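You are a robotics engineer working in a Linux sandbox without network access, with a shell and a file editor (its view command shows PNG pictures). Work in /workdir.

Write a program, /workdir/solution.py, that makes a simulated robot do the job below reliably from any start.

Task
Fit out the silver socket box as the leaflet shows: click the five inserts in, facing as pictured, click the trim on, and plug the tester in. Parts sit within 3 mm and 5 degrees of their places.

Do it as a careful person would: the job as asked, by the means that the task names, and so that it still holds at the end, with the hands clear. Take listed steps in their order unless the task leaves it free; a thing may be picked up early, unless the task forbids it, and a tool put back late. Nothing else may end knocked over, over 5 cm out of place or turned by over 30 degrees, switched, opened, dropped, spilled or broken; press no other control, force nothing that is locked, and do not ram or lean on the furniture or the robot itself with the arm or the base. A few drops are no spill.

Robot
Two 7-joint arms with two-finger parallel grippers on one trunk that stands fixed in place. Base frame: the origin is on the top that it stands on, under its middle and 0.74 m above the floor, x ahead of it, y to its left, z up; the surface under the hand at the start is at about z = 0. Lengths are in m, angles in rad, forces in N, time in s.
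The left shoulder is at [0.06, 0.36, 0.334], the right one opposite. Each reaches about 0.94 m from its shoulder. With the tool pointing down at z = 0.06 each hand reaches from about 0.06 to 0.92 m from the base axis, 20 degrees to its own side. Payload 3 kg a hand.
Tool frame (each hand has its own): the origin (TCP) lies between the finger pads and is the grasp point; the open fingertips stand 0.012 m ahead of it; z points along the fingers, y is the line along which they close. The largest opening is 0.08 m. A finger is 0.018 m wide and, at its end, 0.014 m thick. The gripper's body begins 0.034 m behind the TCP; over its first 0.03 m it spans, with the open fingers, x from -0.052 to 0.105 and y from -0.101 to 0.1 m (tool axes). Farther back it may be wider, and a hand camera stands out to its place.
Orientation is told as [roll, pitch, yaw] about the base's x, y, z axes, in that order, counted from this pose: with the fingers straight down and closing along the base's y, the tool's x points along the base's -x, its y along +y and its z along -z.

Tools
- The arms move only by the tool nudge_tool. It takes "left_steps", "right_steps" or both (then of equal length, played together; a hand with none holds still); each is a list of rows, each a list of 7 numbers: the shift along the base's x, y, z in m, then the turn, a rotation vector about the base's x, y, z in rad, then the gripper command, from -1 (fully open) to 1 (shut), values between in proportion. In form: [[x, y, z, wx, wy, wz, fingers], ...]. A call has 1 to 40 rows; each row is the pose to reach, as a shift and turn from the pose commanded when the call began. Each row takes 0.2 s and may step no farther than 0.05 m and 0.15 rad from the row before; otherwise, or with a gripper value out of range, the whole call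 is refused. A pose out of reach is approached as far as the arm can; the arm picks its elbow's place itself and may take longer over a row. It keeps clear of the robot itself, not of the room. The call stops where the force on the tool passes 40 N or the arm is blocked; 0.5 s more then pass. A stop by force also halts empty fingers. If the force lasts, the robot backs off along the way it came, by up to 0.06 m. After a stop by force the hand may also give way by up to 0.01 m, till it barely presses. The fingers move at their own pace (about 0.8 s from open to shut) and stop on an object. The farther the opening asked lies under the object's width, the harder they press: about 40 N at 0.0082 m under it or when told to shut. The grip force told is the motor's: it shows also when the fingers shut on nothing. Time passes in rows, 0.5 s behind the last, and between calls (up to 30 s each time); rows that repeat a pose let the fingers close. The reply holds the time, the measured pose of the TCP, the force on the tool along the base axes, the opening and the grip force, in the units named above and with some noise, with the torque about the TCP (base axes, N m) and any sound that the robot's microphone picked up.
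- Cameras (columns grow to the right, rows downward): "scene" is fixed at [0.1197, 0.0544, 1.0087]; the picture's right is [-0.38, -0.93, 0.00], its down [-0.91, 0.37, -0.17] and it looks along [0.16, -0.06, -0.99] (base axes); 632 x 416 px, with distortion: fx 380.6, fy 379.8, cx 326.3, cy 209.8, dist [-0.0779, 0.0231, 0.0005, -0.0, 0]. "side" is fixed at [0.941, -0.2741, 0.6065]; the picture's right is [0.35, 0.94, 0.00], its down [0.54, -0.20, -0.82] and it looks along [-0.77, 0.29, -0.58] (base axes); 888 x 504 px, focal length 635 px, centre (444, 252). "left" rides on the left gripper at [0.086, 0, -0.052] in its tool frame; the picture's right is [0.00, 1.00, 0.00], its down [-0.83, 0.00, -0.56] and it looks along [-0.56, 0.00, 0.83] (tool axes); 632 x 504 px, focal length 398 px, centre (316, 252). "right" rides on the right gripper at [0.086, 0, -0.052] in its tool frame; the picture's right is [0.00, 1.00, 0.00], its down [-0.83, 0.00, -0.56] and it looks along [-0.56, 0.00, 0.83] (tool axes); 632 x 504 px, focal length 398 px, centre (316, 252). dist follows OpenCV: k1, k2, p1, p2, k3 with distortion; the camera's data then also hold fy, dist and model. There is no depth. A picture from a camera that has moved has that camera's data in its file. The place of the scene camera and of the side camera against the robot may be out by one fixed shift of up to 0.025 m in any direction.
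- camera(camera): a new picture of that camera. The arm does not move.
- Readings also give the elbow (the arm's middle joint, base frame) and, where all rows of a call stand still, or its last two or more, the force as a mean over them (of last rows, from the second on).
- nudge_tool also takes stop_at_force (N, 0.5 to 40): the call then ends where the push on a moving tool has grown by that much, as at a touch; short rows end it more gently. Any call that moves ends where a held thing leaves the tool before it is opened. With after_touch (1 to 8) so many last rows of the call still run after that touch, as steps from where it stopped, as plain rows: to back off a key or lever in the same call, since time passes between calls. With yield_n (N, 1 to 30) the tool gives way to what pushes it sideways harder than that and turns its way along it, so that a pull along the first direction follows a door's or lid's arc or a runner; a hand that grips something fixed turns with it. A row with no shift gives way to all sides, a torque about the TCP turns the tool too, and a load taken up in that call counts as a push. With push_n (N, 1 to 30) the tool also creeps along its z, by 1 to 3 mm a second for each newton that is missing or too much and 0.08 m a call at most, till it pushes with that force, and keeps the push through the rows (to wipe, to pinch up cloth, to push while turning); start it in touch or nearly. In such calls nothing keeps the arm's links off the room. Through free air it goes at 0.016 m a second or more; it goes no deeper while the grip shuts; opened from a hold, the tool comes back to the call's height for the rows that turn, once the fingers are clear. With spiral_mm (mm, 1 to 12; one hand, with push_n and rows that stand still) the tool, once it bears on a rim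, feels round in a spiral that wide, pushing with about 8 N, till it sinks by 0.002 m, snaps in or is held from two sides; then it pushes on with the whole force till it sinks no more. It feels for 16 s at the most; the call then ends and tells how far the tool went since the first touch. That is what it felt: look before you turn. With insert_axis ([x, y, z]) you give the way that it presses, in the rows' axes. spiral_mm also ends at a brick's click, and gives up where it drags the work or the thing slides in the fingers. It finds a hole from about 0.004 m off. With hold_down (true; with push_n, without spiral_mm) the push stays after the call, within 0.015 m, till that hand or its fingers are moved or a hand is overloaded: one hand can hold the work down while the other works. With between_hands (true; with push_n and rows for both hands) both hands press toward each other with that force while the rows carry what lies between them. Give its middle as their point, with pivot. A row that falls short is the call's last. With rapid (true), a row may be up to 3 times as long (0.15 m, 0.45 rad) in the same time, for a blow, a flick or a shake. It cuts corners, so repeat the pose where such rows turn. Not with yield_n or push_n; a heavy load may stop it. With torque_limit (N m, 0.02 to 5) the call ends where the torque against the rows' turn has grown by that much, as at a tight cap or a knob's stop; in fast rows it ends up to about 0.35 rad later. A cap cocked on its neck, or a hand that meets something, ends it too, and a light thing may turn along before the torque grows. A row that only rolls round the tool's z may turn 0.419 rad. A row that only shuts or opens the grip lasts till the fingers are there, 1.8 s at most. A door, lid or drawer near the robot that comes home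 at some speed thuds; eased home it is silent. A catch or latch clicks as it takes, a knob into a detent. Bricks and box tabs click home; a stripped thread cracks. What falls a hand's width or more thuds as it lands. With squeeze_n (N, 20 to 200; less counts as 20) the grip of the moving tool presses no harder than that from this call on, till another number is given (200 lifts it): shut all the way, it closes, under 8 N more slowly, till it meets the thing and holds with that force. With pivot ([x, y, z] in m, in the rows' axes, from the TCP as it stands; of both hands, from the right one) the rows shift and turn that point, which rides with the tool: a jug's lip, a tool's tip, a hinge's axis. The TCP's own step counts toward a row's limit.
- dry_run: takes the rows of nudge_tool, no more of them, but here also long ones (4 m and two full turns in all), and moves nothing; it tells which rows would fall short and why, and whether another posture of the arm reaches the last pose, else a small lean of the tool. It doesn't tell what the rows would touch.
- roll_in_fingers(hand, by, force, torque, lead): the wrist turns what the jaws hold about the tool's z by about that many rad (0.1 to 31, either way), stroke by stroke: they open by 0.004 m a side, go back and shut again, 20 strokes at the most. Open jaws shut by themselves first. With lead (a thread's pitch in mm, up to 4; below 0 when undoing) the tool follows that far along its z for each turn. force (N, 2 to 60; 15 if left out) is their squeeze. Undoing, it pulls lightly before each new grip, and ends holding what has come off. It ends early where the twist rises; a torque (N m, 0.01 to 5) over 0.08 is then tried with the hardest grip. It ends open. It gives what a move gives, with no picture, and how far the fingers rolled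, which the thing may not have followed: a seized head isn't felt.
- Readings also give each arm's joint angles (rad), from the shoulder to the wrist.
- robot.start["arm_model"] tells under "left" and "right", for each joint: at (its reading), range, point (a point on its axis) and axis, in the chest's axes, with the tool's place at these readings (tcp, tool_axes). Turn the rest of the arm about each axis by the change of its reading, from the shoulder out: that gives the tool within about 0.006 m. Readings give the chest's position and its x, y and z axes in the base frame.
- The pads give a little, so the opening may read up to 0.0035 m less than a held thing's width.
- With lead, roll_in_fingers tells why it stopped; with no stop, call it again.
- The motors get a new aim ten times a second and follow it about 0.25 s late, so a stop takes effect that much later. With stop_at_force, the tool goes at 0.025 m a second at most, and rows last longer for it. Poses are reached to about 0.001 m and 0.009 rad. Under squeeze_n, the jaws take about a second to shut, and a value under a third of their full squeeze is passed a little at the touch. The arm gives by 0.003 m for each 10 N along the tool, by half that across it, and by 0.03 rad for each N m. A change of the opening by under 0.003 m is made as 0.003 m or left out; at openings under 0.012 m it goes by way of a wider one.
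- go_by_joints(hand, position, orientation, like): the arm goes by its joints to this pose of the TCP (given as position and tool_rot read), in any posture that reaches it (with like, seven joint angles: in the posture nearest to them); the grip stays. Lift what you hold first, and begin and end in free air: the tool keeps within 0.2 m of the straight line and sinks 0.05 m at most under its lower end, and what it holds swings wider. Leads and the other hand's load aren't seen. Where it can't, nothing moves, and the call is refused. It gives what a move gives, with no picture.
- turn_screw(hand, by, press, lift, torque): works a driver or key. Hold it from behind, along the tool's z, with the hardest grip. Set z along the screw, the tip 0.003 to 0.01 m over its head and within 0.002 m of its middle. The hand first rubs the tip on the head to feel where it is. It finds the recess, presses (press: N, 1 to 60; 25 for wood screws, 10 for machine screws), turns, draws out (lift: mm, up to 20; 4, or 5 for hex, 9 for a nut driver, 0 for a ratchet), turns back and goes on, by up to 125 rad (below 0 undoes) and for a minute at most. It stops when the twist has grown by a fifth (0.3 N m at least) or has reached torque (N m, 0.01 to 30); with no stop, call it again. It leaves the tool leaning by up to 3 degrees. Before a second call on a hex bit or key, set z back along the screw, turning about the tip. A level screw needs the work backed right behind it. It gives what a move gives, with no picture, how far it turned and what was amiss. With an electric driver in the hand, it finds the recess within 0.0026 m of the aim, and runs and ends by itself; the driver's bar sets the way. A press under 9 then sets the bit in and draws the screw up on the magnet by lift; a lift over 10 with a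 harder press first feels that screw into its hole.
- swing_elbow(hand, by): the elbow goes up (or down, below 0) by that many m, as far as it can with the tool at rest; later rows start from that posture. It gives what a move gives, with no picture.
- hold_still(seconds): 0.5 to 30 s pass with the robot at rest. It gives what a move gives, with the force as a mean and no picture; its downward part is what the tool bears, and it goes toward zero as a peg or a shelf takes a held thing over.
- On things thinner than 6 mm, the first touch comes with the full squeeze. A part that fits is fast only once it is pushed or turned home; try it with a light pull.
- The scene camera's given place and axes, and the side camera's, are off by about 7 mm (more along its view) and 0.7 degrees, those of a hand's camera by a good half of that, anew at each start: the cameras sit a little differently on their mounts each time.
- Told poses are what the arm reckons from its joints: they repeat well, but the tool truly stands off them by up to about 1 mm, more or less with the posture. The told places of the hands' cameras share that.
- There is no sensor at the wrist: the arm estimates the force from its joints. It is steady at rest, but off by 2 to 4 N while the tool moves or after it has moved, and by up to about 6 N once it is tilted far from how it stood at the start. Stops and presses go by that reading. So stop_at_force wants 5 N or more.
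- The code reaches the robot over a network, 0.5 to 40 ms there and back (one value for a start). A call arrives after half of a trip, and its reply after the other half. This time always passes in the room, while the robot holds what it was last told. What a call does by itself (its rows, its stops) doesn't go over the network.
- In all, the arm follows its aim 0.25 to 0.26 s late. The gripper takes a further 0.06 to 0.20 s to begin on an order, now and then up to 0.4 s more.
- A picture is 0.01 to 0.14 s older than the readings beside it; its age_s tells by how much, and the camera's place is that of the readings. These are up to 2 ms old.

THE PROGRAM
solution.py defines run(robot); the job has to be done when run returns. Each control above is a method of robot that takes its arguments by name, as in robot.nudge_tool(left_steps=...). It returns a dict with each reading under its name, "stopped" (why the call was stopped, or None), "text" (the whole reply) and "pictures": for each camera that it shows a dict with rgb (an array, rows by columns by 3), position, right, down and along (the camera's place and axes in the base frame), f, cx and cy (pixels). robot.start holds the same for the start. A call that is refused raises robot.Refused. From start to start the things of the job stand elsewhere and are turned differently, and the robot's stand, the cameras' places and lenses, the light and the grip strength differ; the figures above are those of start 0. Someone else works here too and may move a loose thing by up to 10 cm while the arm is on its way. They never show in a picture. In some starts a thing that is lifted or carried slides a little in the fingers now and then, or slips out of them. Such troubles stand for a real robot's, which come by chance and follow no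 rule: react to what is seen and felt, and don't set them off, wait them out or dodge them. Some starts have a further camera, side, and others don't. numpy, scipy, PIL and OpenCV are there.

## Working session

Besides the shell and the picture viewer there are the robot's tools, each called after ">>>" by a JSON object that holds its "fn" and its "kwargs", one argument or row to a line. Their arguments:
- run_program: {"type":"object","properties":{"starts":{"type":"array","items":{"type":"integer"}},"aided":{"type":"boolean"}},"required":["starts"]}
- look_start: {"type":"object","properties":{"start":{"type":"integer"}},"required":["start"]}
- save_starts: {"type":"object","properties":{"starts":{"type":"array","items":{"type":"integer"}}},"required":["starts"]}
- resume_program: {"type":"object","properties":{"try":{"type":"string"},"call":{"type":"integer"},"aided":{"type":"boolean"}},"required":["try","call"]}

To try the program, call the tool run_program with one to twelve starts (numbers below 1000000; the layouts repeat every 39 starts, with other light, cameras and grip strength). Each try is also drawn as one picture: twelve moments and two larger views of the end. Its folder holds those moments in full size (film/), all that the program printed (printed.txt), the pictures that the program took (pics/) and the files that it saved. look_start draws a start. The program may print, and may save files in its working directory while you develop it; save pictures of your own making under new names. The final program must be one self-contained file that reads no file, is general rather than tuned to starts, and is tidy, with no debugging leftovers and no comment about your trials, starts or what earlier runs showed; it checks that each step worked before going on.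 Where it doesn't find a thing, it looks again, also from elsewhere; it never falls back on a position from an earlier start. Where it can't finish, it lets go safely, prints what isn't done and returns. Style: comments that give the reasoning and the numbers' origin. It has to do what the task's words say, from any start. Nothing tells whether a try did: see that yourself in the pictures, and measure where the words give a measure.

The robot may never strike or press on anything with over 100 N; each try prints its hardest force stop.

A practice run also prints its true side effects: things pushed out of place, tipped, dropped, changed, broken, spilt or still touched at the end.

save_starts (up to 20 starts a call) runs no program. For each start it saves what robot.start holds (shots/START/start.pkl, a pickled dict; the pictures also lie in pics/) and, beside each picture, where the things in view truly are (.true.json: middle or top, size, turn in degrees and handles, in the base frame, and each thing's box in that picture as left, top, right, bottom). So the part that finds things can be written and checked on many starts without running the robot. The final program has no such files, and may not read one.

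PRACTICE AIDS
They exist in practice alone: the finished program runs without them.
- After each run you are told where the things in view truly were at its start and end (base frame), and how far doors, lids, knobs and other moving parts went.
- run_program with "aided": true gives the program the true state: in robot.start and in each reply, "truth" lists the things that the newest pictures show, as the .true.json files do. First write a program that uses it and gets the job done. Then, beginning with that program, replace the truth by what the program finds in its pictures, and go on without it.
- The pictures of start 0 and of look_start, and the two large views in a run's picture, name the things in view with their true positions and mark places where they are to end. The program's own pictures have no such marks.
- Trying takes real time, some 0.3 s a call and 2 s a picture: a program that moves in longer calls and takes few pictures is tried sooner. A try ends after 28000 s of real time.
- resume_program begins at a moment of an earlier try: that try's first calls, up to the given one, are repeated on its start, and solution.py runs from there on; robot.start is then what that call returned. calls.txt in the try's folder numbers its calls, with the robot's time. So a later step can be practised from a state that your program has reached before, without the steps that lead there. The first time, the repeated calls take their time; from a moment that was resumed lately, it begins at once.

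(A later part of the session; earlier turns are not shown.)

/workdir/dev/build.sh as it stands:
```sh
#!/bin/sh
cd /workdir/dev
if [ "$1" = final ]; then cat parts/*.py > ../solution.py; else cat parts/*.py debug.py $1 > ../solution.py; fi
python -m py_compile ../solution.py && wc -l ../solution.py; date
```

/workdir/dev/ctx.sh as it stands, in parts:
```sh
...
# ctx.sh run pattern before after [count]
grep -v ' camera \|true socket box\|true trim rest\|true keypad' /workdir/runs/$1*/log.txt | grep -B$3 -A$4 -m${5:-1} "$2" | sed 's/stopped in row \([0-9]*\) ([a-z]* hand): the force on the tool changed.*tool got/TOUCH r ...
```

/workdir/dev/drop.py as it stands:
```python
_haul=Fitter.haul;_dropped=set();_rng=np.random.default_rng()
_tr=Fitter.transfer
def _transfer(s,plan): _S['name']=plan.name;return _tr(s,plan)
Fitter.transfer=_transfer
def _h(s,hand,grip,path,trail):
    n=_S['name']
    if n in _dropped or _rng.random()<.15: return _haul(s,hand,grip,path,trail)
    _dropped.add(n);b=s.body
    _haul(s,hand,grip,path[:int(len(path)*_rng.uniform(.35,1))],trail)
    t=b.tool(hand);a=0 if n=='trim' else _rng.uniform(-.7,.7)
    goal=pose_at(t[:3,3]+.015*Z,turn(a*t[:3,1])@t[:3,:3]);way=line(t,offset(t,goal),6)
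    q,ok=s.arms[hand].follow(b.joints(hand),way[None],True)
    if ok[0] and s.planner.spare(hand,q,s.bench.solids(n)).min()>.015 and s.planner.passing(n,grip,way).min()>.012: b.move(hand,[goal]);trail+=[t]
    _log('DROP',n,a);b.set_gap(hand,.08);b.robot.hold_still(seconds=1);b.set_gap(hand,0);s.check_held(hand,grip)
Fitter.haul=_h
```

```bash
cd /workdir/dev; grep -h 'left the tool' ../runs/0[23]*/log.txt | sed 's/; the commanded.*//; s/  */ /g' | cut -c1-150; ./build.sh drop.py
```

```text
 #63 t124 nudge l [512.4 272.7 107. ] [ 0.2 0. -106.6] F [ 0.3 1.8 -0.6] gap 17.0 stopped in row 9 (left hand): the held thing left the tool
 #137 t264 nudge r [234.1 72.7 107.1] [ 0.1 -0.5 81.1] F [-0.5 1.4 0. ] gap 8.4 stopped in row 15 (right hand): the held thing left the tool
 #50 t91 nudge l [ 290.8 -207.5 106.8] [ 0.3 -15.2 169.6] F [ 0.8 -0.3 -1.9] gap 0.0 stopped in row 16 (left hand): the held thing left the tool
 #39 t74 nudge l [ 110.2 -176.1 107.8] [ 0.1 -14.9 -124.6] F [-0.4 -0.1 0.8] gap 0.0 stopped in row 9 (left hand): the held thing left the tool
 #201 t377 nudge r [392.4 84.5 77.7] [ 0.1 -0.4 82.7] F [ 0.1 -0.8 -0.9] gap 36.0 stopped in row 7 (right hand): the held thing left the tool
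 #262 t503 nudge r [175.2 -27.6 90. ] [-0.1 31.1 66.8] F [ 3.6 -2.7 -1. ] gap 10.2 stopped in row 12 (right hand): the held thing left the tool
 #135 t259 nudge r [118.1 85.4 86.6] [-0.2 25.2 20.4] F [ 0.6 1.2 -1. ] gap 0.0 stopped in row 5 (right hand): the held thing left the tool
 #183 t343 nudge l [433.6 338.8 99.2] [ 0. 0.6 84.3] F [ 0.6 -0.5 -1.8] gap 0.0 stopped in row 7 (left hand): the held thing left the tool
 #168 t324 nudge l [362.3 312.3 106.7] [ 0.2 14.7 -27.5] F [0. 1.4 0.5] gap 7.2 stopped in row 17 (left hand): the held thing left the tool
 #211 t402 nudge l [403.4 155.2 82.6] [-0.7 -0.2 -8.7] F [ 1.9 -1.6 -0.9] gap 0.0 stopped in row 10 (left hand): the held thing left the tool
 #132 t261 nudge r [280.3 265.9 85.5] [ 0.1 -0.2 172.3] F [ 0.1 -1.8 -0.2] gap 15.9 stopped in row 6 (right hand): the held thing left the tool
 #70 t135 nudge l [182.5 -80.3 103.1] [ 0.1 -0.1 -116.4] F [ 0.1 -0.8 0.7] gap 0.0 stopped in row 7 (left hand): the held thing left the tool
 #68 t133 nudge r [223.6 240.5 106.7] [ 0.1 -0.2 158.2] F [0.5 0.3 2.2] gap 0.0 stopped in row 8 (right hand): the held thing left the tool
 #219 t457 nudge r [191.2 20.4 107.7] [ -0.3 15.2 120.9] F [-0.4 0.1 0.1] gap 3.4 stopped in row 31 (right hand): the held thing left the tool
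 #161 t405 nudge l [499.7 433.3 94.5] [ 0.3 -19.8 -135.4] F [-1.3 0.5 -0.1] gap 34.8 stopped in row 9 (left hand): the held thing left the tool
 #197 t494 nudge l [447.3 392.4 106.6] [ -0.1 15. -132. ] F [-0.1 -1.5 -1.6] gap 0.0 stopped in row 14 (left hand): the held thing left the tool
 #291 t721 nudge l [479.6 445.5 102.9] [ -0.1 -25.6 -130.5] F [ 0. 1.5 -2.3] gap 4.2 stopped in row 10 (left hand): the held thing left the tool
 #486 t1136 nudge r [366. 217. 107.7] [ 0.3 -0.2 111. ] F [ 1. 0.2 -0.7] gap 0.0 stopped in row 17 (right hand): the held thing left the tool
 #129 t298 nudge r [143.8 102.4 106.4] [ -0.3 -0.1 -120.8] F [-0.2 -1.3 -0.2] gap 18.4 stopped in row 7 (right hand): the held thing left the tool
 #328 t753 nudge l [389.2 380.1 85.4] [-0.2 45. 89.7] F [ 1.4 -0.1 -1.1] gap 7.7 stopped in row 7 (left hand): the held thing left the tool
 #165 t426 nudge r [ 398.7 -332.2 93.4] [ 0. -14.9 -135. ] F [1.1 0.3 0.1] gap 32.4 stopped in row 37 (right hand): the held thing left the tool
 #287 t704 nudge l [399.6 228.6 107.4] [ 0. 0.2 -136.2] F [-0.9 0.3 -0.1] gap 0.0 stopped in row 18 (left hand): the held thing left the tool
 #331 t787 nudge r [223.2 269.2 103.5] [ -0.1 0. 137. ] F [ 0.1 -0.1 -0.7] gap 11.2 stopped in row 7 (right hand): the held thing left the tool
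 #207 t502 nudge r [491.1 260.6 85.3] [ -0.3 0. 134.1] F [1.2 0.2 0.6] gap 8.9 stopped in row 6 (right hand): the held thing left the tool
 #356 t825 nudge r [ 488.9 -439.3 104.5] [ -0.1 56.4 135.2] F [-2. 1.7 3.2] gap 35.2 stopped in row 36 (right hand): the held thing left the tool
 #566 t1296 nudge r [389.7 318.9 65.4] [ 0.3 0.4 89.7] F [-0.7 -1.9 1.4] gap 0.0 stopped in row 6 (right hand): the held thing left the tool
 #118 t234 nudge l [ 45.3 -185.9 106.3] [ -0.2 -15.1 -103.2] F [-0.7 0.1 0.5] gap 9.9 stopped in row 8 (left hand): the held thing left the tool
 #186 t410 nudge l [201.9 -36.4 93.7] [ 0.2 0. -47.4] F [ 1.4 -0.5 -1.3] gap 9.9 stopped in row 8 (left hand): the held thing left the tool
 #221 t511 nudge l [ 438.4 -231.1 97.5] [ -0.2 -34.4 -134.6] F [-0.4 -0.3 -1.2] gap 17.0 stopped in row 7 (left hand): the held thing left the tool
 #450 t1030 nudge l [475.6 -40.2 86.6] [ 0. 41.8 -130.1] F [ 0.6 -1.3 0.1] gap 0.0 stopped in row 9 (left hand): the held thing left the tool
 #56 t115 nudge r [171.4 31.5 95. ] [ 0. 0.1 -162.6] F [ 1.4 -1.2 -0.5] gap 8.4 stopped in row 6 (right hand): the held thing left the tool
 #245 t618 nudge l [ 365.1 -217.7 116.6] [ -0.7 -13.5 12.4] F [-0.5 -0.4 0.2] gap 0.0 stopped in row 12 (left hand): the held thing left the tool
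 #374 t941 nudge r [263.8 249.1 107.9] [ 0.3 -0.4 68.5] F [ 0.8 -0.4 -3.1] gap 8.4 stopped in row 8 (right hand): the held thing left the tool
 #460 t1144 nudge l [ 396.5 -259.5 107. ] [ 0. -0.1 -152.5] F [-1.7 -0.2 -0.8] gap 9.8 stopped in row 11 (left hand): the held thing left the tool
 #456 t1170 nudge l [ 407.1 -296.9 105.8] [ 0.2 -0.4 -90.1] F [0.1 0.2 0.1] gap 4.6 stopped in row 8 (left hand): the held thing left the tool
 #478 t1211 nudge l [ 320.7 -164.1 107.2] [ 0.2 -0.2 89.6] F [-0.4 0.8 -0.8] gap 0.0 stopped in row 31 (left hand): the held thing left the tool
 #497 t1270 nudge l [ 424.1 -158.3 71.6] [ 0.2 -0.1 -48.9] F [ 1.4 1.2 -0.1] gap 0.0 stopped in row 6 (left hand): the held thing left the tool
2210 ../solution.py
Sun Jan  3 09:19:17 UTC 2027
```

>>> {"fn": "run_program", "kwargs": {
  "starts": [24,44,47,50,52,55,58,60],
  "aided": true
}}

```text
start 24: the program ran to its end; ended at 1424 s after 624 calls; force stops 0; side effects: none; picture: runs/039_start24/film.png
truly, at the start (base frame, m): red breaker insert middle [0.322, -0.312, 0.019], turned 90.0 degrees; white socket insert middle [0.204, 0.005, 0.019], turned 9.0 degrees; black socket insert middle [0.416, -0.399, 0.019], turned -177.0 degrees; blue charger insert middle [0.378, 0.236, 0.019], turned 2.0 degrees; green network insert middle [0.188, 0.259, 0.019], turned -26.0 degrees; black trim frame middle [0.384, -0.134, 0.016], turned -87.0 degrees; yellow socket tester middle [0.234, -0.124, 0.018], turned -166.0 degrees; socket box leaflet middle [0.682, 0.059, 0.133], turned -87.0 degrees; trim rest middle [0.384, -0.134, 0.006], turned -87.0 degrees; tester stand middle [0.245, -0.245, 0.013], turned -90.0 degrees
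truly, at the end (base frame, m): red breaker insert middle [0.3, 0.079, 0.031], turned -90.0 degrees; white socket insert middle [0.3, 0.027, 0.031], turned 90.0 degrees; black socket insert middle [0.3, -0.025, 0.031], turned -90.0 degrees; blue charger insert middle [0.3, -0.077, 0.031], turned -90.0 degrees; green network insert middle [0.3, -0.129, 0.031], turned -90.0 degrees; black trim frame middle [0.3, -0.025, 0.046], turned -90.0 degrees; yellow socket tester middle [0.3, 0.027, 0.059], turned -90.0 degrees
red insert: it left the fingers
red insert: things do not lie as they did
white insert: it left the fingers
white insert: it left the fingers
white insert: it left the fingers
white insert: it left the fingers
white insert: it left the fingers
white insert: things do not lie as they did
blue insert: it left the fingers
green insert: it left the fingers
green insert: it left the fingers
trim: it left the fingers
tester: it left the fingers
All parts are fitted.

start 44: the program ran to its end; ended at 1143 s after 514 calls; force stops 0; side effects: none; picture: runs/039_start44/film.png
truly, at the start (base frame, m): red breaker insert middle [0.237, -0.129, 0.019], turned 43.0 degrees; white socket insert middle [0.191, 0.378, 0.019], turned -178.0 degrees; black socket insert middle [0.458, 0.078, 0.019], turned 6.0 degrees; blue charger insert middle [0.361, 0.341, 0.019], turned 105.0 degrees; green network insert middle [0.294, 0.419, 0.019], turned 98.0 degrees; black trim frame middle [0.35, 0.087, 0.016], turned -97.0 degrees; yellow socket tester middle [0.101, 0.011, 0.018], turned -46.0 degrees; socket box leaflet middle [0.614, 0.274, 0.133], turned -88.0 degrees; trim rest middle [0.35, 0.087, 0.006], turned -97.0 degrees
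truly, at the end (base frame, m): red breaker insert middle [0.25, 0.279, 0.031], turned -90.0 degrees; white socket insert middle [0.25, 0.227, 0.031], turned 90.0 degrees; black socket insert middle [0.25, 0.175, 0.031], turned 90.0 degrees; blue charger insert middle [0.25, 0.123, 0.031], turned -90.0 degrees; green network insert middle [0.25, 0.071, 0.031], turned -90.0 degrees; black trim frame middle [0.25, 0.175, 0.046], turned 90.0 degrees; yellow socket tester middle [0.25, 0.227, 0.059], turned -90.0 degrees; socket box leaflet middle [0.614, 0.274, 0.133], turned -88.0 degrees
red insert: no way to carry it
red insert: it left the fingers
red insert: things do not lie as they did
white insert: it left the fingers
black insert: it left the fingers
blue insert: it left the fingers
green insert: it left the fingers
trim: things do not lie as they did
trim: it left the fingers
tester: it left the fingers
solution.py:2165: UserWarning: Gimbal lock detected. Setting third angle to zero since it is not possible to uniquely determine all angles.
  t=_time.process_time();r=old(*a,**k);_log(name,show(r,*a),'(%.1fs)'%(_time.process_time()-t));return r
All parts are fitted.

start 47: the program ran to its end; ended at 1412 s after 625 calls; force stops 3, the hardest at 55 N; side effects: none; picture: runs/039_start47/film.png
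truly, at the start (base frame, m): red breaker insert middle [0.193, 0.01, 0.019], turned -163.0 degrees; white socket insert middle [0.196, -0.145, 0.019], turned -1.0 degrees; black socket insert middle [0.393, -0.176, 0.019], turned 87.0 degrees; blue charger insert middle [0.262, 0.259, 0.019], turned -112.0 degrees; green network insert middle [0.083, 0.218, 0.019], turned 70.0 degrees; black trim frame middle [0.396, 0.068, 0.016], turned -85.0 degrees; yellow socket tester middle [0.09, -0.108, 0.018], turned 39.0 degrees; socket box leaflet middle [0.639, -0.001, 0.133], turned -98.0 degrees; trim rest middle [0.396, 0.068, 0.006], turned -85.0 degrees; tester stand middle [0.245, -0.245, 0.013], turned -90.0 degrees
truly, at the end (base frame, m): 
red insert: it left the fingers
red insert: it left the fingers
black insert: it left the fingers
blue insert: it left the fingers
blue insert: it left the fingers
blue insert: things do not lie as they did
blue insert: it cannot be made out between the fingers
blue insert: things do not lie as they did
green insert: it left the fingers
green insert: it left the fingers
trim: it left the fingers
trim: things do not lie as they did
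trim: things do not lie as they did
trim: things do not lie as they did
trim: no way to take it
trim: it cannot be made out between the fingers
tester: it left the fingers
All parts are fitted.

start 50: the program ran to its end; ended at 1000 s after 439 calls; force stops 0; side effects: none; picture: runs/039_start50/film.png
truly, at the start (base frame, m): red breaker insert middle [0.126, -0.089, 0.019], turned -93.0 degrees; white socket insert middle [0.523, 0.285, 0.019], turned -107.0 degrees; black socket insert middle [0.428, -0.231, 0.019], turned 175.0 degrees; blue charger insert middle [0.211, 0.124, 0.019], turned -102.0 degrees; green network insert middle [0.199, 0.252, 0.019], turned -172.0 degrees; black trim frame middle [0.39, 0.05, 0.016], turned -79.0 degrees; yellow socket tester middle [0.294, -0.209, 0.02], turned -177.0 degrees; socket box leaflet middle [0.621, 0.002, 0.133], turned -96.0 degrees; trim rest middle [0.39, 0.05, 0.006], turned -79.0 degrees; tester stand middle [0.245, -0.245, 0.013], turned -90.0 degrees
truly, at the end (base frame, m): red breaker insert middle [0.3, 0.079, 0.031], turned -90.0 degrees; white socket insert middle [0.3, 0.027, 0.031], turned 90.0 degrees; black socket insert middle [0.3, -0.025, 0.031], turned 90.0 degrees; blue charger insert middle [0.3, -0.077, 0.031], turned -90.0 degrees; green network insert middle [0.3, -0.129, 0.031], turned -90.0 degrees; black trim frame middle [0.3, -0.025, 0.046], turned -90.0 degrees; yellow socket tester middle [0.3, 0.027, 0.059], turned -90.0 degrees
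red insert: the fingers did not get round it
red insert: it left the fingers
white insert: things do not lie as they did
white insert: it left the fingers
black insert: things do not lie as they did
blue insert: things do not lie as they did
blue insert: it left the fingers
blue insert: things do not lie as they did
blue insert: it cannot be made out between the fingers
trim: it left the fingers
tester: things do not lie as they did
tester: it left the fingers
All parts are fitted.

start 52: the program ran to its end; ended at 1427 s after 655 calls; force stops 7, the hardest at 48 N; side effects: none; picture: runs/039_start52/film.png
truly, at the start (base frame, m): red breaker insert middle [0.135, 0.016, 0.019], turned 114.0 degrees; white socket insert middle [0.194, 0.293, 0.019], turned -161.0 degrees; black socket insert middle [0.274, -0.128, 0.019], turned -82.0 degrees; blue charger insert middle [0.235, 0.393, 0.019], turned -152.0 degrees; green network insert middle [0.193, 0.204, 0.019], turned -176.0 degrees; black trim frame middle [0.341, 0.19, 0.016], turned -89.0 degrees; yellow socket tester middle [0.328, -0.039, 0.018], turned 147.0 degrees; socket box leaflet middle [0.633, 0.13, 0.133], turned -90.0 degrees; keypad lock leaflet middle [0.9, -0.075, 0.133], turned 90.0 degrees; trim rest middle [0.341, 0.19, 0.006], turned -89.0 degrees
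truly, at the end (base frame, m): red breaker insert middle [0.25, 0.229, 0.031], turned -90.0 degrees; white socket insert middle [0.25, 0.177, 0.031], turned 90.0 degrees; black socket insert middle [0.25, 0.125, 0.031], turned 90.0 degrees; blue charger insert middle [0.25, 0.073, 0.031], turned -90.0 degrees; green network insert middle [0.25, 0.021, 0.031], turned -90.0 degrees; black trim frame middle [0.25, 0.126, 0.046], turned -90.0 degrees; yellow socket tester middle [0.25, 0.177, 0.059], turned -90.0 degrees
red insert: it left the fingers
white insert: it left the fingers
white insert: things do not lie as they did
black insert: it left the fingers
blue insert: it left the fingers
green insert: it left the fingers
green insert: things do not lie as they did
trim: it left the fingers
trim: it has not clicked in
trim: it has not clicked in
trim: it has not clicked in
trim: it has not clicked in
trim: it has not clicked in
trim: it has not clicked in
tester: it left the fingers
All parts are fitted.

start 55: the program ran to its end; ended at 2319 s after 901 calls; force stops 0; side effects: none; picture: runs/039_start55/film.png
truly, at the start (base frame, m): red breaker insert middle [0.418, -0.192, 0.019], turned 93.0 degrees; white socket insert middle [0.224, 0.347, 0.019], turned 122.0 degrees; black socket insert middle [0.106, -0.031, 0.019], turned -54.0 degrees; blue charger insert middle [0.281, 0.266, 0.019], turned 172.0 degrees; green network insert middle [0.19, 0.236, 0.019], turned -74.0 degrees; black trim frame middle [0.388, 0.045, 0.016], turned -108.0 degrees; yellow socket tester middle [0.293, -0.253, 0.018], turned 141.0 degrees; socket box leaflet middle [0.594, 0.074, 0.133], turned -93.0 degrees; trim rest middle [0.388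, 0.045, 0.006], turned -108.0 degrees
truly, at the end (base frame, m): red breaker insert middle [0.25, 0.129, 0.031], turned -90.0 degrees; white socket insert middle [0.25, 0.077, 0.031], turned -90.0 degrees; black socket insert middle [0.25, 0.025, 0.031], turned 90.0 degrees; blue charger insert middle [0.25, -0.027, 0.031], turned -90.0 degrees; green network insert middle [0.25, -0.079, 0.031], turned -90.0 degrees; black trim frame middle [0.25, 0.025, 0.046], turned -90.0 degrees; yellow socket tester middle [0.371, -0.441, 0.028], turned 180.0 degrees
white insert: it left the fingers
white insert: it left the fingers
white insert: it cannot be made out between the fingers
black insert: it left the fingers
black insert: things do not lie as they did
blue insert: it left the fingers
blue insert: it left the fingers
blue insert: it left the fingers
blue insert: it left the fingers
green insert: it left the fingers
trim: it left the fingers
tester: it left the fingers
tester: it left the fingers
tester: it left the fingers
tester: it left the fingers
Stopped: the tester could not be fitted.
Not fitted: tester

start 58: the program ran to its end; ended at 974 s after 440 calls; force stops 0; side effects: none; picture: runs/039_start58/film.png
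truly, at the start (base frame, m): red breaker insert middle [0.235, -0.035, 0.019], turned -108.0 degrees; white socket insert middle [0.154, 0.102, 0.019], turned -56.0 degrees; black socket insert middle [0.216, -0.236, 0.019], turned 169.0 degrees; blue charger insert middle [0.204, 0.251, 0.019], turned -4.0 degrees; green network insert middle [0.281, 0.361, 0.019], turned 121.0 degrees; black trim frame middle [0.441, 0.104, 0.016], turned -84.0 degrees; yellow socket tester middle [0.134, -0.136, 0.018], turned -37.0 degrees; socket box leaflet middle [0.617, 0.116, 0.133], turned -91.0 degrees; trim rest middle [0.441, 0.104, 0.006], turned -84.0 degrees; tester stand middle [0.245, -0.145, 0.013], turned -90.0 degrees
truly, at the end (base frame, m): red breaker insert middle [0.3, 0.179, 0.031], turned -90.0 degrees; white socket insert middle [0.3, 0.127, 0.031], turned -90.0 degrees; black socket insert middle [0.3, 0.075, 0.031], turned 90.0 degrees; blue charger insert middle [0.3, 0.023, 0.031], turned -90.0 degrees; green network insert middle [0.3, -0.029, 0.031], turned -90.0 degrees; black trim frame middle [0.3, 0.075, 0.046], turned -90.0 degrees; yellow socket tester middle [0.3, 0.127, 0.059], turned 90.0 degrees
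red insert: it left the fingers
red insert: things do not lie as they did
red insert: it left the fingers
black insert: it left the fingers
green insert: it left the fingers
trim: it left the fingers
tester: it left the fingers
All parts are fitted.

start 60: the program ran to its end; ended at 2416 s after 940 calls; force stops 1, the hardest at 47 N; side effects: none; picture: runs/039_start60/film.png
truly, at the start (base frame, m): red breaker insert middle [0.182, -0.017, 0.019], turned -20.0 degrees; white socket insert middle [0.209, 0.454, 0.019], turned 46.0 degrees; black socket insert middle [0.441, -0.143, 0.019], turned -152.0 degrees; blue charger insert middle [0.299, 0.349, 0.019], turned -170.0 degrees; green network insert middle [0.386, 0.273, 0.019], turned 86.0 degrees; black trim frame middle [0.359, 0.026, 0.016], turned -87.0 degrees; yellow socket tester middle [0.337, -0.24, 0.018], turned -31.0 degrees; socket box leaflet middle [0.622, 0.031, 0.133], turned -85.0 degrees; trim rest middle [0.359, 0.026, 0.006], turned -87.0 degrees; keypad lock leaflet middle [0.9, -0.175, 0.133], turned 90.0 degrees
truly, at the end (base frame, m): red breaker insert middle [0.25, 0.129, 0.031], turned -90.0 degrees; white socket insert middle [0.25, 0.077, 0.031], turned -90.0 degrees; black socket insert middle [0.25, 0.025, 0.031], turned -90.0 degrees; blue charger insert middle [0.25, -0.027, 0.031], turned -90.0 degrees; green network insert middle [0.25, -0.079, 0.031], turned -90.0 degrees; black trim frame middle [0.25, 0.025, 0.046], turned -90.0 degrees; yellow socket tester middle [0.41, -0.3, 0.028], turned -135.0 degrees
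red insert: it left the fingers
white insert: the fingers did not get round it
white insert: it left the fingers
blue insert: it left the fingers
blue insert: it cannot be made out between the fingers
blue insert: things do not lie as they did
blue insert: it left the fingers
green insert: it left the fingers
green insert: it left the fingers
trim: it left the fingers
trim: it cannot be made out between the fingers
trim: things do not lie as they did
trim: it cannot be made out between the fingers
trim: it left the fingers
trim: it left the fingers
trim: it left the fingers
trim: it left the fingers
tester: it left the fingers
tester: it left the fingers
Stopped: the tester could not be fitted.
Not fitted: tester
```

```bash
cd /workdir/dev; for r in 55 60; do echo "== $r"; grep -n 'true yellow\|find_fallen\|confirm\|TROUBLE\|DROP\|=====\|next_move\|make_room' ../runs/039_start$r*/log.txt | sed 's/  */ /g' | cut -c1-170 | sed -n '/===== tester/,$p' | head -60; done
```

```text
== 55
1042:===== tester
1043:next_move tester right take [ 300.6 -242. 20. 180. -45. -129.6] goal [249.7 77.1 68.5 0. 0. -90. ] slack 0.006 open 0.056 (0.8s)
1054: true yellow socket tester (0.293, -0.253, 0.018, 140.0, 90)
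1056: true yellow socket tester (0.293, -0.168, 0.101, 160.0, 77)
1057:DROP tester -0.5827074009029166
1059: true yellow socket tester (0.315, -0.105, 0.028, 180.0, 180)
1062:TROUBLE it left the fingers
1078:find_fallen tester 2 69 [ 314.3 -104.3 17.5 -179.9 -0. -0.4] (9.5s)
1090:confirm tester 4 [ 314.1 -104.9 17.5 179.9 -0.1 -0.3] (8.4s)
1091:next_move tester right take [ 314.1 -104.9 27.5 -179.9 0. 179.7] goal [ 490. -240. 17.5 180. 0. 45. ] slack 0 open 0.052 (16.3s)
1101: true yellow socket tester (0.314, -0.105, 0.028, 180.0, 180)
1103: true yellow socket tester (0.491, -0.24, 0.095, -135.0, 179)
1107: true yellow socket tester (0.491, -0.239, 0.057, -135.0, 180)
1109: true yellow socket tester (0.491, -0.239, 0.028, -135.0, 180)
1112:next_move tester right take [ 490. -240. 27.5 -180. 0. -135. ] goal [ 490. -380. 17.5 180. 0. 90. ] slack 0 open 0.052 (13.5s)
1123: true yellow socket tester (0.491, -0.238, 0.028, -135.0, 180)
1125: true yellow socket tester (0.49, -0.379, 0.095, -90.0, 179)
1129: true yellow socket tester (0.49, -0.379, 0.056, -90.0, 180)
1131: true yellow socket tester (0.49, -0.38, 0.028, -90.0, 180)
1133: true yellow socket tester (0.491, -0.38, 0.028, -90.0, 180)
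1135:next_move tester right take [ 490. -380. 27.5 180. 0. 180. ] goal [ 490. -380. 17.5 -180. 0. -135. ] slack 0 open 0.056 (11.9s)
1149: true yellow socket tester (0.49, -0.38, 0.096, 44.0, 179)
1153: true yellow socket tester (0.489, -0.38, 0.056, 45.0, 179)
1155: true yellow socket tester (0.49, -0.379, 0.028, 45.0, 179)
1157: true yellow socket tester (0.49, -0.379, 0.028, 45.0, 180)
1159:next_move tester right take [ 490. -380. 27.5 180. 0. -45. ] goal [ 490. -260. 17.5 180. 0. 90. ] slack 0 open 0.056 (12.2s)
1171: true yellow socket tester (0.491, -0.261, 0.095, -90.0, 180)
1175: true yellow socket tester (0.492, -0.26, 0.057, -90.0, 180)
1177: true yellow socket tester (0.492, -0.26, 0.028, -90.0, 180)
1180:next_move tester right take [ 490. -260. 27.5 180. 0. 180. ] goal [ 490. -380. 17.5 180. 0. -0. ] slack 0 open 0.056 (13.1s)
1192: true yellow socket tester (0.49, -0.38, 0.096, -180.0, 179)
1196: true yellow socket tester (0.49, -0.382, 0.056, 180.0, 179)
1198: true yellow socket tester (0.491, -0.381, 0.028, 180.0, 180)
1201:next_move tester right take [ 490. -381.3 18.2 180. -25. 90. ] goal [ 370. -440. 17.5 180. 0. -0. ] slack 0 open 0.056 (11.7s)
1213: true yellow socket tester (0.49, -0.381, 0.028, -180.0, 180)
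1215: true yellow socket tester (0.37, -0.441, 0.094, 180.0, 180)
1219: true yellow socket tester (0.37, -0.441, 0.056, 180.0, 180)
1221: true yellow socket tester (0.37, -0.442, 0.028, 180.0, 180)
1224:next_move tester right take [ 370. -441.3 18.2 180. -25. 90. ] goal [ 390. -320. 17.5 180. 0. 45. ] slack 0 open 0.056 (11.1s)
1236: true yellow socket tester (0.392, -0.32, 0.094, -135.0, 180)
1240: true yellow socket tester (0.39, -0.321, 0.056, -135.0, 180)
1242: true yellow socket tester (0.391, -0.321, 0.028, -135.0, 179)
1244: true yellow socket tester (0.391, -0.321, 0.028, -135.0, 180)
1246:next_move tester right take [ 390.9 -320.9 18.2 180. -25. 135. ] goal [ 390. -440. 17.5 180. -0. -45. ] slack 0 open 0.056 (13.2s)
1258: true yellow socket tester (0.389, -0.441, 0.095, 135.0, 180)
1262: true yellow socket tester (0.389, -0.44, 0.056, 135.0, 180)
1264: true yellow socket tester (0.39, -0.441, 0.028, 135.0, 180)
1267:next_move tester right take [ 390.9 -439.1 18.2 -180. -25. -135. ] goal [ 370. -200. 17.5 180. 0. -90. ] slack 0 open 0.056 (12.6s)
1282: true yellow socket tester (0.371, -0.2, 0.094, 90.0, 180)
1286: true yellow socket tester (0.372, -0.201, 0.057, 90.0, 180)
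1288: true yellow socket tester (0.371, -0.2, 0.028, 90.0, 180)
1291:next_move tester right take [ 371.3 -200. 18.2 180. -25. 180. ] goal [ 490. -240. 17.5 180. 0. -0. ] slack 0 open 0.056 (17.1s)
1302: true yellow socket tester (0.371, -0.199, 0.028, 90.0, 180)
1304: true yellow socket tester (0.49, -0.239, 0.095, 179.0, 179)
1308: true yellow socket tester (0.491, -0.24, 0.056, 180.0, 180)
1310: true yellow socket tester (0.49, -0.24, 0.028, 180.0, 180)
1313:next_move tester right take [ 490. -238.7 18.2 -180. -25. -90. ] goal [ 490. -380. 17.5 180. -0. -45. ] slack 0 open 0.056 (14.4s)
1324: true yellow socket tester (0.489, -0.24, 0.028, 180.0, 180)
1326: true yellow socket tester (0.491, -0.379, 0.094, 135.0, 180)
1330: true yellow socket tester (0.491, -0.38, 0.057, 135.0, 180)
== 60
1080:===== tester
1081:next_move tester left take [ 334.8 -242.5 20.5 -180. 25. -121.3] goal [250. 77.3 68.5 0. 0. -89.9] slack 0.006 open 0.056 (0.7s)
1095: true yellow socket tester (0.297, -0.105, 0.089, 99.0, 51)
1097: true yellow socket tester (0.3, -0.104, 0.103, 99.0, 20)
1098:DROP tester 0.5385148884651167
1102:TROUBLE it left the fingers
1119:find_fallen tester 2 83 [ 404.4 -141.3 17.5 180. -0. 44.5] | -20 [ 200.5 -201.7 17.8 -90. -0. 179.7] (10.0s)
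1131:confirm tester 4 [ 404.5 -141. 17.5 -180. 0.1 44.3] (8.2s)
1132:next_move tester left take [ 404.5 -141. 27.5 -180. 0. 44.3] goal [ 410. -300. 17.5 180. -0. 135. ] slack 0 open 0.052 (19.8s)
1142: true yellow socket tester (0.405, -0.141, 0.028, 44.0, 180)
1144: true yellow socket tester (0.411, -0.3, 0.095, 135.0, 179)
1148: true yellow socket tester (0.411, -0.3, 0.056, 135.0, 180)
1150: true yellow socket tester (0.411, -0.3, 0.028, 135.0, 180)
1153:next_move tester right take [ 410.9 -299.1 18.2 -180. -25. -135. ] goal [ 410. -420. 17.5 180. -0. 135. ] slack 0 open 0.056 (15.1s)
1165: true yellow socket tester (0.411, -0.301, 0.028, 135.0, 180)
1167: true yellow socket tester (0.41, -0.42, 0.094, 135.0, 180)
1171: true yellow socket tester (0.411, -0.42, 0.057, 135.0, 179)
1173: true yellow socket tester (0.411, -0.419, 0.028, 135.0, 180)
1176:next_move tester right take [ 410.9 -419.1 18.2 -180. -25. -135. ] goal [ 410. -180. 17.5 180. -0. 135. ] slack 0 open 0.056 (12.8s)
1188: true yellow socket tester (0.41, -0.178, 0.094, 135.0, 179)
1192: true yellow socket tester (0.411, -0.18, 0.056, 135.0, 179)
1194: true yellow socket tester (0.411, -0.179, 0.028, 135.0, 179)
1196: true yellow socket tester (0.411, -0.179, 0.028, 135.0, 180)
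1198:next_move tester right take [ 410.9 -179.1 18.2 -180. -25. -135. ] goal [ 410. -300. 17.5 -180. 0. -135. ] slack 0 open 0.056 (17.7s)
1210: true yellow socket tester (0.408, -0.299, 0.094, -136.0, 179)
1214: true yellow socket tester (0.409, -0.3, 0.056, -135.0, 180)
1216: true yellow socket tester (0.409, -0.299, 0.028, -135.0, 180)
1218: true yellow socket tester (0.409, -0.299, 0.028, -134.0, 180)
1220:next_move tester right take [ 409.1 -299.1 18.2 180. -25. -45. ] goal [ 410. -420. 17.5 -180. 0. -135. ] slack 0 open 0.056 (15.1s)
1232: true yellow socket tester (0.409, -0.419, 0.094, -135.0, 180)
1236: true yellow socket tester (0.409, -0.419, 0.057, -135.0, 179)
1238: true yellow socket tester (0.409, -0.42, 0.028, -135.0, 180)
1241:next_move tester right take [ 409.1 -419.1 18.2 180. -25. -45. ] goal [ 410. -420. 17.5 180. 0. 45. ] slack 0 open 0.056 (11.6s)
1253: true yellow socket tester (0.411, -0.421, 0.095, 63.0, 179)
1255: true yellow socket tester (0.41, -0.422, 0.094, 45.0, 180)
1259: true yellow socket tester (0.41, -0.421, 0.056, 45.0, 179)
1261: true yellow socket tester (0.411, -0.421, 0.028, 45.0, 179)
1263: true yellow socket tester (0.411, -0.421, 0.028, 45.0, 180)
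1265:next_move tester right take [ 410.9 -420.9 18.2 180. -25. 135. ] goal [ 410. -300. 17.5 180. -0. -45. ] slack 0 open 0.056 (11.9s)
1276: true yellow socket tester (0.41, -0.421, 0.028, 45.0, 180)
1278: true yellow socket tester (0.409, -0.3, 0.095, -45.0, 179)
1282: true yellow socket tester (0.408, -0.301, 0.056, -45.0, 179)
1284: true yellow socket tester (0.409, -0.301, 0.028, -45.0, 180)
1287:next_move tester right take [ 409.1 -300.9 18.2 180. -25. 45. ] goal [ 410. -420. 17.5 180. -0. -45. ] slack 0 open 0.056 (14.9s)
1298: true yellow socket tester (0.41, -0.302, 0.028, -46.0, 180)
1300: true yellow socket tester (0.408, -0.421, 0.094, -45.0, 179)
1304: true yellow socket tester (0.409, -0.421, 0.056, -45.0, 180)
1306: true yellow socket tester (0.409, -0.421, 0.028, -45.0, 180)
1309:next_move tester right take [ 410.9 -419.1 18.2 -180. -25. -135. ] goal [ 410. -300. 17.5 -180. 0. -135. ] slack 0 open 0.056 (12.7s)
1323: true yellow socket tester (0.411, -0.3, 0.093, -135.0, 180)
1325: true yellow socket tester (0.411, -0.301, 0.093, -135.0, 180)
1328: true yellow socket tester (0.411, -0.301, 0.057, -135.0, 180)
1330: true yellow socket tester (0.41, -0.301, 0.028, -135.0, 180)
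1333:next_move tester right take [ 410.9 -300.9 18.2 180. -25. 135. ] goal [ 410. -420. 17.5 -180. 0. -135. ] slack 0 open 0.056 (15.0s)
1344: true yellow socket tester (0.411, -0.301, 0.028, -135.0, 180)
1346: true yellow socket tester (0.409, -0.299, 0.028, -133.0, 180)
1347:TROUBLE it left the fingers
1363:find_fallen tester 2 82 [ 409.7 -299. 17.6 180. -0.1 46.9] (6.3s)
1375:confirm tester 4 [ 410. -299.1 17.6 -179.8 -0. -133.1] (7.4s)
1376:next_move tester left take [ 410. -299.1 27.6 -180. 0. 136.9] goal [ 410. -180. 17.5 180. 0. 90. ] slack 0 open 0.056 (15.7s)
```

```bash
cd /workdir/dev; sed -n '/===== trim/,/===== tester/p' ../runs/039_start52*/log.txt | grep -v ' camera \|go_by\|true socket box\|true trim rest\|true keypad' | sed 's/stopped in row \([0-9]*\) ([a-z]* hand): the force on the tool changed.*tool got/TOUCH r\1/; s/; the commanded pose is now the measured one//; s/  */ /g; s/(0.[0-9]s)//' | cut -c1-200 | head -110
```

```text
===== trim
next_move trim right take [340.9 191. 26.7 180. 0.3 -88.6] goal [248.4 123.7 46. 0. 0. 90.1] slack 0.003 open 0.068 
 #428 t993 nudge r [340.6 190.5 101.1] [ 0.1 -0.2 91.2] F [-1.8 0.2 -0.1] gap 80.0 
refit trim 0.91 [341.5 189.5 16.4 -0. -0.1 90.9] d[ 0.6 -1.6 -0.4 -0.2 -0. -0.4] 
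 #430 t995 nudge r [340.6 190.6 101.1] [ 0.1 -0.3 91.2] F [-1.7 0. 0.1] gap 68.0 
 #431 t997 nudge r [341.5 189.8 62.3] [ 0.1 -0.2 91.2] F [-1.1 -0.3 0.2] gap 68.0 
 #432 t1000 nudge r [341.6 189.2 25.5] [ 0.1 -0.2 90.7] F [-1.4 -2. -0.7] gap 68.0 
find_held trim 0.72 d[-0.2 -0.3 -0.2 0. 0. -0.2] 
 #434 t1002 nudge r [341.7 189.2 25.7] [ 0.1 -0.2 90.7] F [-2. -2.7 1.9] gap 57.2 
 true black trim frame (0.341, 0.19, 0.016, -89.0, 0)
 #435 t1008 nudge r [282.4 147.5 82.7] [-0.3 0.1 90.2] F [-1.5 -1.3 -1. ] gap 57.2 
 true black trim frame (0.282, 0.148, 0.073, -89.0, 0)
 #436 t1008 nudge r [282.1 147.4 97.8] [-0.3 0.1 90.2] F [-1.9 -0.2 -0.2] gap 57.2 
 true black trim frame (0.282, 0.148, 0.088, -89.0, 0)
DROP trim 0
 #437 t1010 nudge r [282.5 147.7 97.7] [-0.3 0.1 90.2] F [-1.1 -0.6 0.7] gap 80.0 
 true black trim frame (0.334, 0.154, 0.016, -90.0, 180)
 #438 t1011 hold_ r [282.5 147.7 97.6] [-0.3 0.1 90.2] F [-1.2 -0.3 0.7] gap 80.0 
 #439 t1013 nudge r [282.5 147.7 97.5] [-0.3 0.1 90.2] F [-1.2 -0.5 0.7] gap 0.0 
TROUBLE it left the fingers
 #440 t1015 nudge r [282.4 147.7 97.5] [-0.3 0.1 90.2] F [-1.3 -0.4 0.8] gap 66.4 
 #441 t1018 nudge r [281.9 147.5 157.8] [-0.3 0.1 90.2] F [-0.6 0.7 -1.5] gap 66.4 
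 #443 t1021 nudge r [282.8 115.7 250.3] [-0.2 14.3 90.1] F [-1.2 -0.7 -1.9] gap 80.0 
refit trim 0.96 [334.1 154. 16.1 -0. -0. 90.1] d[ 0. 0.1 -0.2 -0. 0. -0. ] 
refit trim 0.16 [325.7 138.8 47.1 -3.8 -1.3 90.3] d[ 0.9 7.1 -6.5 1.4 -3.8 0.2] 
find trim 0.96 [334.1 154. 16.1 -0. -0. 90.1] (4.9s)
refit trim 0.31 [250. 124. 49.6 0. 0. -90.1] d[ 1.6 0.3 3.6 0. -0. -0.3] 
find_seated trim 0.33 [248.5 123.8 49.7 0. 0. -89.8] d[ 0.1 0.1 3.7 0. -0. 0.1] 
next_move trim right take [ 334.1 153.9 26.1 -180. 0. -89.9] goal [248.4 123.7 46. 0. 0. 90.1] slack 0.003 open 0.062 
refit trim 0.90 [333.9 153.7 16.3 -0. -0.1 90.2] d[-0.2 -0.3 0.3 0.1 0. 0. ] 
 #447 t1030 nudge r [334.2 154.1 101.1] [-0.1 0.1 90. ] F [-0.7 0.5 0. ] gap 62.0 
 #448 t1032 nudge r [333.6 153.5 61.4] [ 0.1 -0.3 90. ] F [-1.4 -2. -1.1] gap 62.0 
 #449 t1035 nudge r [333.7 153.6 26.2] [ 0.2 -0.2 90.5] F [-1. 0.5 -1.9] gap 62.0 
find_held trim 0.82 d[ 0.3 -0.2 0.6 0. -0. 0.3] 
 #451 t1037 nudge r [333.8 153.7 26.5] [ 0.2 -0.3 90.5] F [-1. 0.6 -1.8] gap 56.8 
 #452 t1044 nudge r [248.5 124.3 82.2] [-0.1 0. 90.5] F [-0.7 0.4 -1.5] gap 56.8 
 true black trim frame (0.248, 0.124, 0.072, -90.0, 180)
find_held trim 0.77 d[0. 0.1 0.2 0. 0. 0. ] 
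box_in [ 1.7 1. -0. 0.1 -0. -0.2] 
 #454 t1046 nudge r [249.7 124.4 67.7] [-0.1 0.1 90. ] F [ 1.1 -0.2 -0.6] gap 56.8 
 true black trim frame (0.249, 0.125, 0.057, -90.0, 180)
find_held trim 0.80 d[-0. 0. 0. -0. -0. -0.] 
box_in [ 1.7 1.2 -0.1 0.2 0. -0.2] 
 #456 t1047 nudge r [249.8 124.4 67.9] [-0.1 0.1 90. ] F [ 1.1 -0.4 -0.4] gap 56.8 
 #457 t1048 nudge r [249.9 125.4 67.7] [ 0.1 -0.4 90.5] F [ 1.4 0. -1.5] gap 56.8 
 true black trim frame (0.25, 0.126, 0.057, -90.0, 180)
 #458 t1049 nudge r [249.9 125.3 67.7] [ 0.1 -0.4 90.5] F [ 1.4 0.1 -1.5] gap 56.8 
 #459 t1049 nudge r [250.1 125.1 67.4] [-0.1 0. 90.1] F [ 1.4 0.9 -0.5] gap 56.8 
 true black trim frame (0.25, 0.125, 0.057, -90.0, 180)
 #460 t1050 nudge r [250. 125.1 67.4] [ 0. -0.1 90.1] F [ 1.3 1.4 -0.5] gap 56.8 
 #461 t1051 nudge r [250. 125.2 67.4] [ 0. -0.1 90.1] F [ 1.3 1.2 -0.4] gap 56.8 
 #462 t1053 nudge r [249.9 124.9 57.2] [ 0. -0.1 90.1] F [-0.6 0.6 -0.4] gap 56.8 
 true black trim frame (0.25, 0.125, 0.046, -90.0, 180)
 #463 t1054 nudge r [249.9 124.9 57.2] [ 0. -0.1 90.1] F [-0.8 0.7 0.2] gap 66.0 
 #464 t1057 nudge r [249.8 124.6 117.1] [ 0. -0.1 90.1] F [-0.1 -0.1 -1.3] gap 66.0 
 #466 t1060 nudge r [248.2 123.9 116.8] [ 0. -0.1 90.1] F [-0.3 -0.6 -1.1] gap 80.0 
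box_in [ 1.8 1.3 0.1 0.1 0. -0.2] 
refit trim 0.95 [248.3 124.6 45.7 -0. -0.1 -90. ] d[-0.1 0.9 -0.3 -0.1 0. -0.2] 
refit trim 0.95 [248.3 124.6 45.7 0. 0.1 90. ] d[-0.1 0.9 -0.7 -0.1 0. -0.2] 
find_seated trim 0.96 [248.3 124. 45.9 0. 0. 90. ] d[ -0.1 0.3 -0.1 0. 0. 179.8] 
 #468 t1061 nudge r [248.2 123.9 116.7] [ 0. -0.1 90.1] F [-0.5 -0.6 -0.9] gap 66.0 
 #469 t1063 nudge r [250.3 124.7 91.8] [ 0. 0. 90.1] F [ 0.5 -0.8 -0.9] gap 66.0 
 #470 t1066 nudge r [250.1 124.7 56.5] [ 0. 0. 90.1] F [-0.7 0.1 -0.7] gap 66.0 
 #471 t1067 nudge r [249.8 124.3 57.4] [ 0. 0. 90.1] F [-0.9 -0.8 -1.4] gap 56.8 
 true black trim frame (0.25, 0.125, 0.047, -90.0, 180)
 #472 t1072 nudge r [250.1 125. 56. ] [ 0. 0. 90.1] F [-1.5 0.5 -0.9] gap 56.8 stopped in row 21 (right hand): the force on the tool passed its limit at 40 N (the readings are from after the stop) 
 true black trim frame (0.25, 0.125, 0.046, -90.0, 180)
 #473 t1076 nudge r [249.6 125. 56.2] [ 0.2 0. 90.2] F [-1.1 -0.9 0. ] gap 56.8 stopped in row 17 (right hand): the force on the tool passed its limit at 40 N (the readings are from after the stop) 
 true black trim frame (0.249, 0.125, 0.046, -90.0, 180)
 #474 t1076 nudge r [250. 124.8 56. ] [ 0. 0. 90.1] F [-1.9 1.4 -0.2] gap 56.8 
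 true black trim frame (0.25, 0.125, 0.046, -90.0, 180)
 #475 t1077 nudge r [250.1 124.8 56. ] [ 0. 0. 90.1] F [-1.2 0. 1.3] gap 56.8 
 #476 t1078 nudge r [250. 124.8 56. ] [ 0. 0. 90.1] F [-1.6 -0.1 1. ] gap 56.8 
 #477 t1079 nudge r [250.3 125.1 58.7] [-0.1 0. 90.1] F [-0.8 -1.3 -1.3] gap 56.8 
 true black trim frame (0.25, 0.125, 0.049, -90.0, 180)
TROUBLE it has not clicked in
 #478 t1080 nudge r [250.3 125.2 58.7] [-0.1 0. 90.1] F [-0.9 -1.5 -0.9] gap 66.0 
 true black trim frame (0.25, 0.125, 0.046, -90.0, 180)
 #479 t1083 nudge r [249.5 124.6 118.2] [ 0. 0. 90.1] F [-1.6 -2.3 -0.5] gap 66.0 
 #481 t1086 nudge r [248.5 92.2 250.6] [-0.1 14. 89.9] F [ 0.4 0.7 -0.9] gap 80.0 
refit trim 0.16 [239.7 117.5 4. -0. -0. 90. ] d[ -0.5 3.6 -12. 0. 0. 0.4] 
refit trim 0.90 [250.2 125.7 46.5 -0. 0. 89.9] d[ 0.7 1.3 -7.2 -0.1 0. 0. ] 
find trim 0.90 [250.2 125.7 46.5 -0. 0. 89.9] (4.6s)
refit trim 0.90 [250.2 125.7 46.5 0. -0. -90.1] d[ 1.9 2. 0.5 -0. -0. -0.3] 
find_seated trim 0.73 [249.2 123.8 51. 0. 0. -89.9] d[ 0.9 0.1 5. 0. -0. -0. ] 
box_in [ 2. 1. 0.3 0.1 0. -0.2] 
refit trim 0.96 [248.4 124.8 45.5 0. -0. -89.9] d[-0. 1.1 -0.5 -0. -0. -0. ] 
refit trim 0.96 [248.4 124.8 45.5 -0. 0. 90.1] d[-1.9 -0.9 -1. -0. -0. 0.3] 
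find_seated trim 0.95 [248.3 124.1 45.8 -0. 0. -89.9] d[-0. 0.4 -0.2 0. 0. -0. ] 
 #485 t1095 nudge r [248.3 123.7 116.5] [ 0. -0.1 90.1] F [ 0.6 1.6 -1.8] gap 66.0 
 #486 t1096 nudge r [250.9 124.5 91.9] [ 0. -0.1 90.2] F [-2.3 0. 1.5] gap 66.0 
 #487 t1099 nudge r [249.8 125.2 57.2] [ 0.1 -0.1 89.6] F [-2.5 -1.3 -1.7] gap 66.0 
 #488 t1100 nudge r [249.8 125.2 57.4] [ 0.1 -0.1 89.7] F [-2.5 -1.4 -1.9] gap 56.8 
 #489 t1106 nudge r [250. 125.4 56.6] [ 0. -0.1 89.7] F [-1.4 -1. -2.6] gap 56.8 TOUCH r25 
 true black trim frame (0.25, 0.126, 0.046, -90.0, 180)
 #490 t1111 nudge r [249.8 125.3 56.2] [ 0. -0.1 89.7] F [-0.9 -2.7 3.8] gap 56.8 stopped in row 22 (right hand): the force on the tool passed its limit at 40 N (the readings are from after the stop) 
 true black trim frame (0.25, 0.125, 0.046, -90.0, 180)
 #491 t1112 nudge r [250.1 125.1 56.9] [ 0.1 -0.1 89.6] F [-0.7 -0.6 -0.9] gap 56.8 
 true black trim frame (0.25, 0.125, 0.047, -90.0, 180)
 #492 t1112 nudge r [250.1 125.2 57. ] [ 0. -0.1 89.6] F [-0.6 -0.4 -0.9] gap 56.8 
 #493 t1113 nudge r [250.1 125.2 57. ] [ 0. -0.1 89.6] F [-0.7 -0.7 -0.9] gap 56.8 
 #494 t1114 nudge r [250.1 125.2 58.1] [ 0. -0.1 89.6] F [-0.5 0. -0.6] gap 56.8 
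 true black trim frame (0.25, 0.125, 0.048, -90.0, 180)
TROUBLE it has not clicked in
 #495 t1116 nudge r [250.1 125.3 58.1] [ 0. -0.1 89.6] F [-0.4 -0.1 -0.7] gap 66.0 
 true black trim frame (0.25, 0.125, 0.046, -90.0, 180)
 #496 t1118 nudge r [250.1 125. 118.3] [ 0. -0.1 89.6] F [-2.3 0.3 -0.1] gap 66.0 
 #498 t1122 nudge r [248.3 91.4 250.6] [-0.2 14.1 89.9] F [ 0. 0.3 -1.9] gap 80.0 
refit trim 0.12 [239.4 120.8 4. -0. 0. 89.5] d[ -0.7 3.8 -12. -0. -0. 0.2] 
refit trim 0.89 [250. 125.5 47.1 -0. 0.1 89.7] d[ 0.4 0.8 -6.5 -0.1 -0. -0. ] 
```

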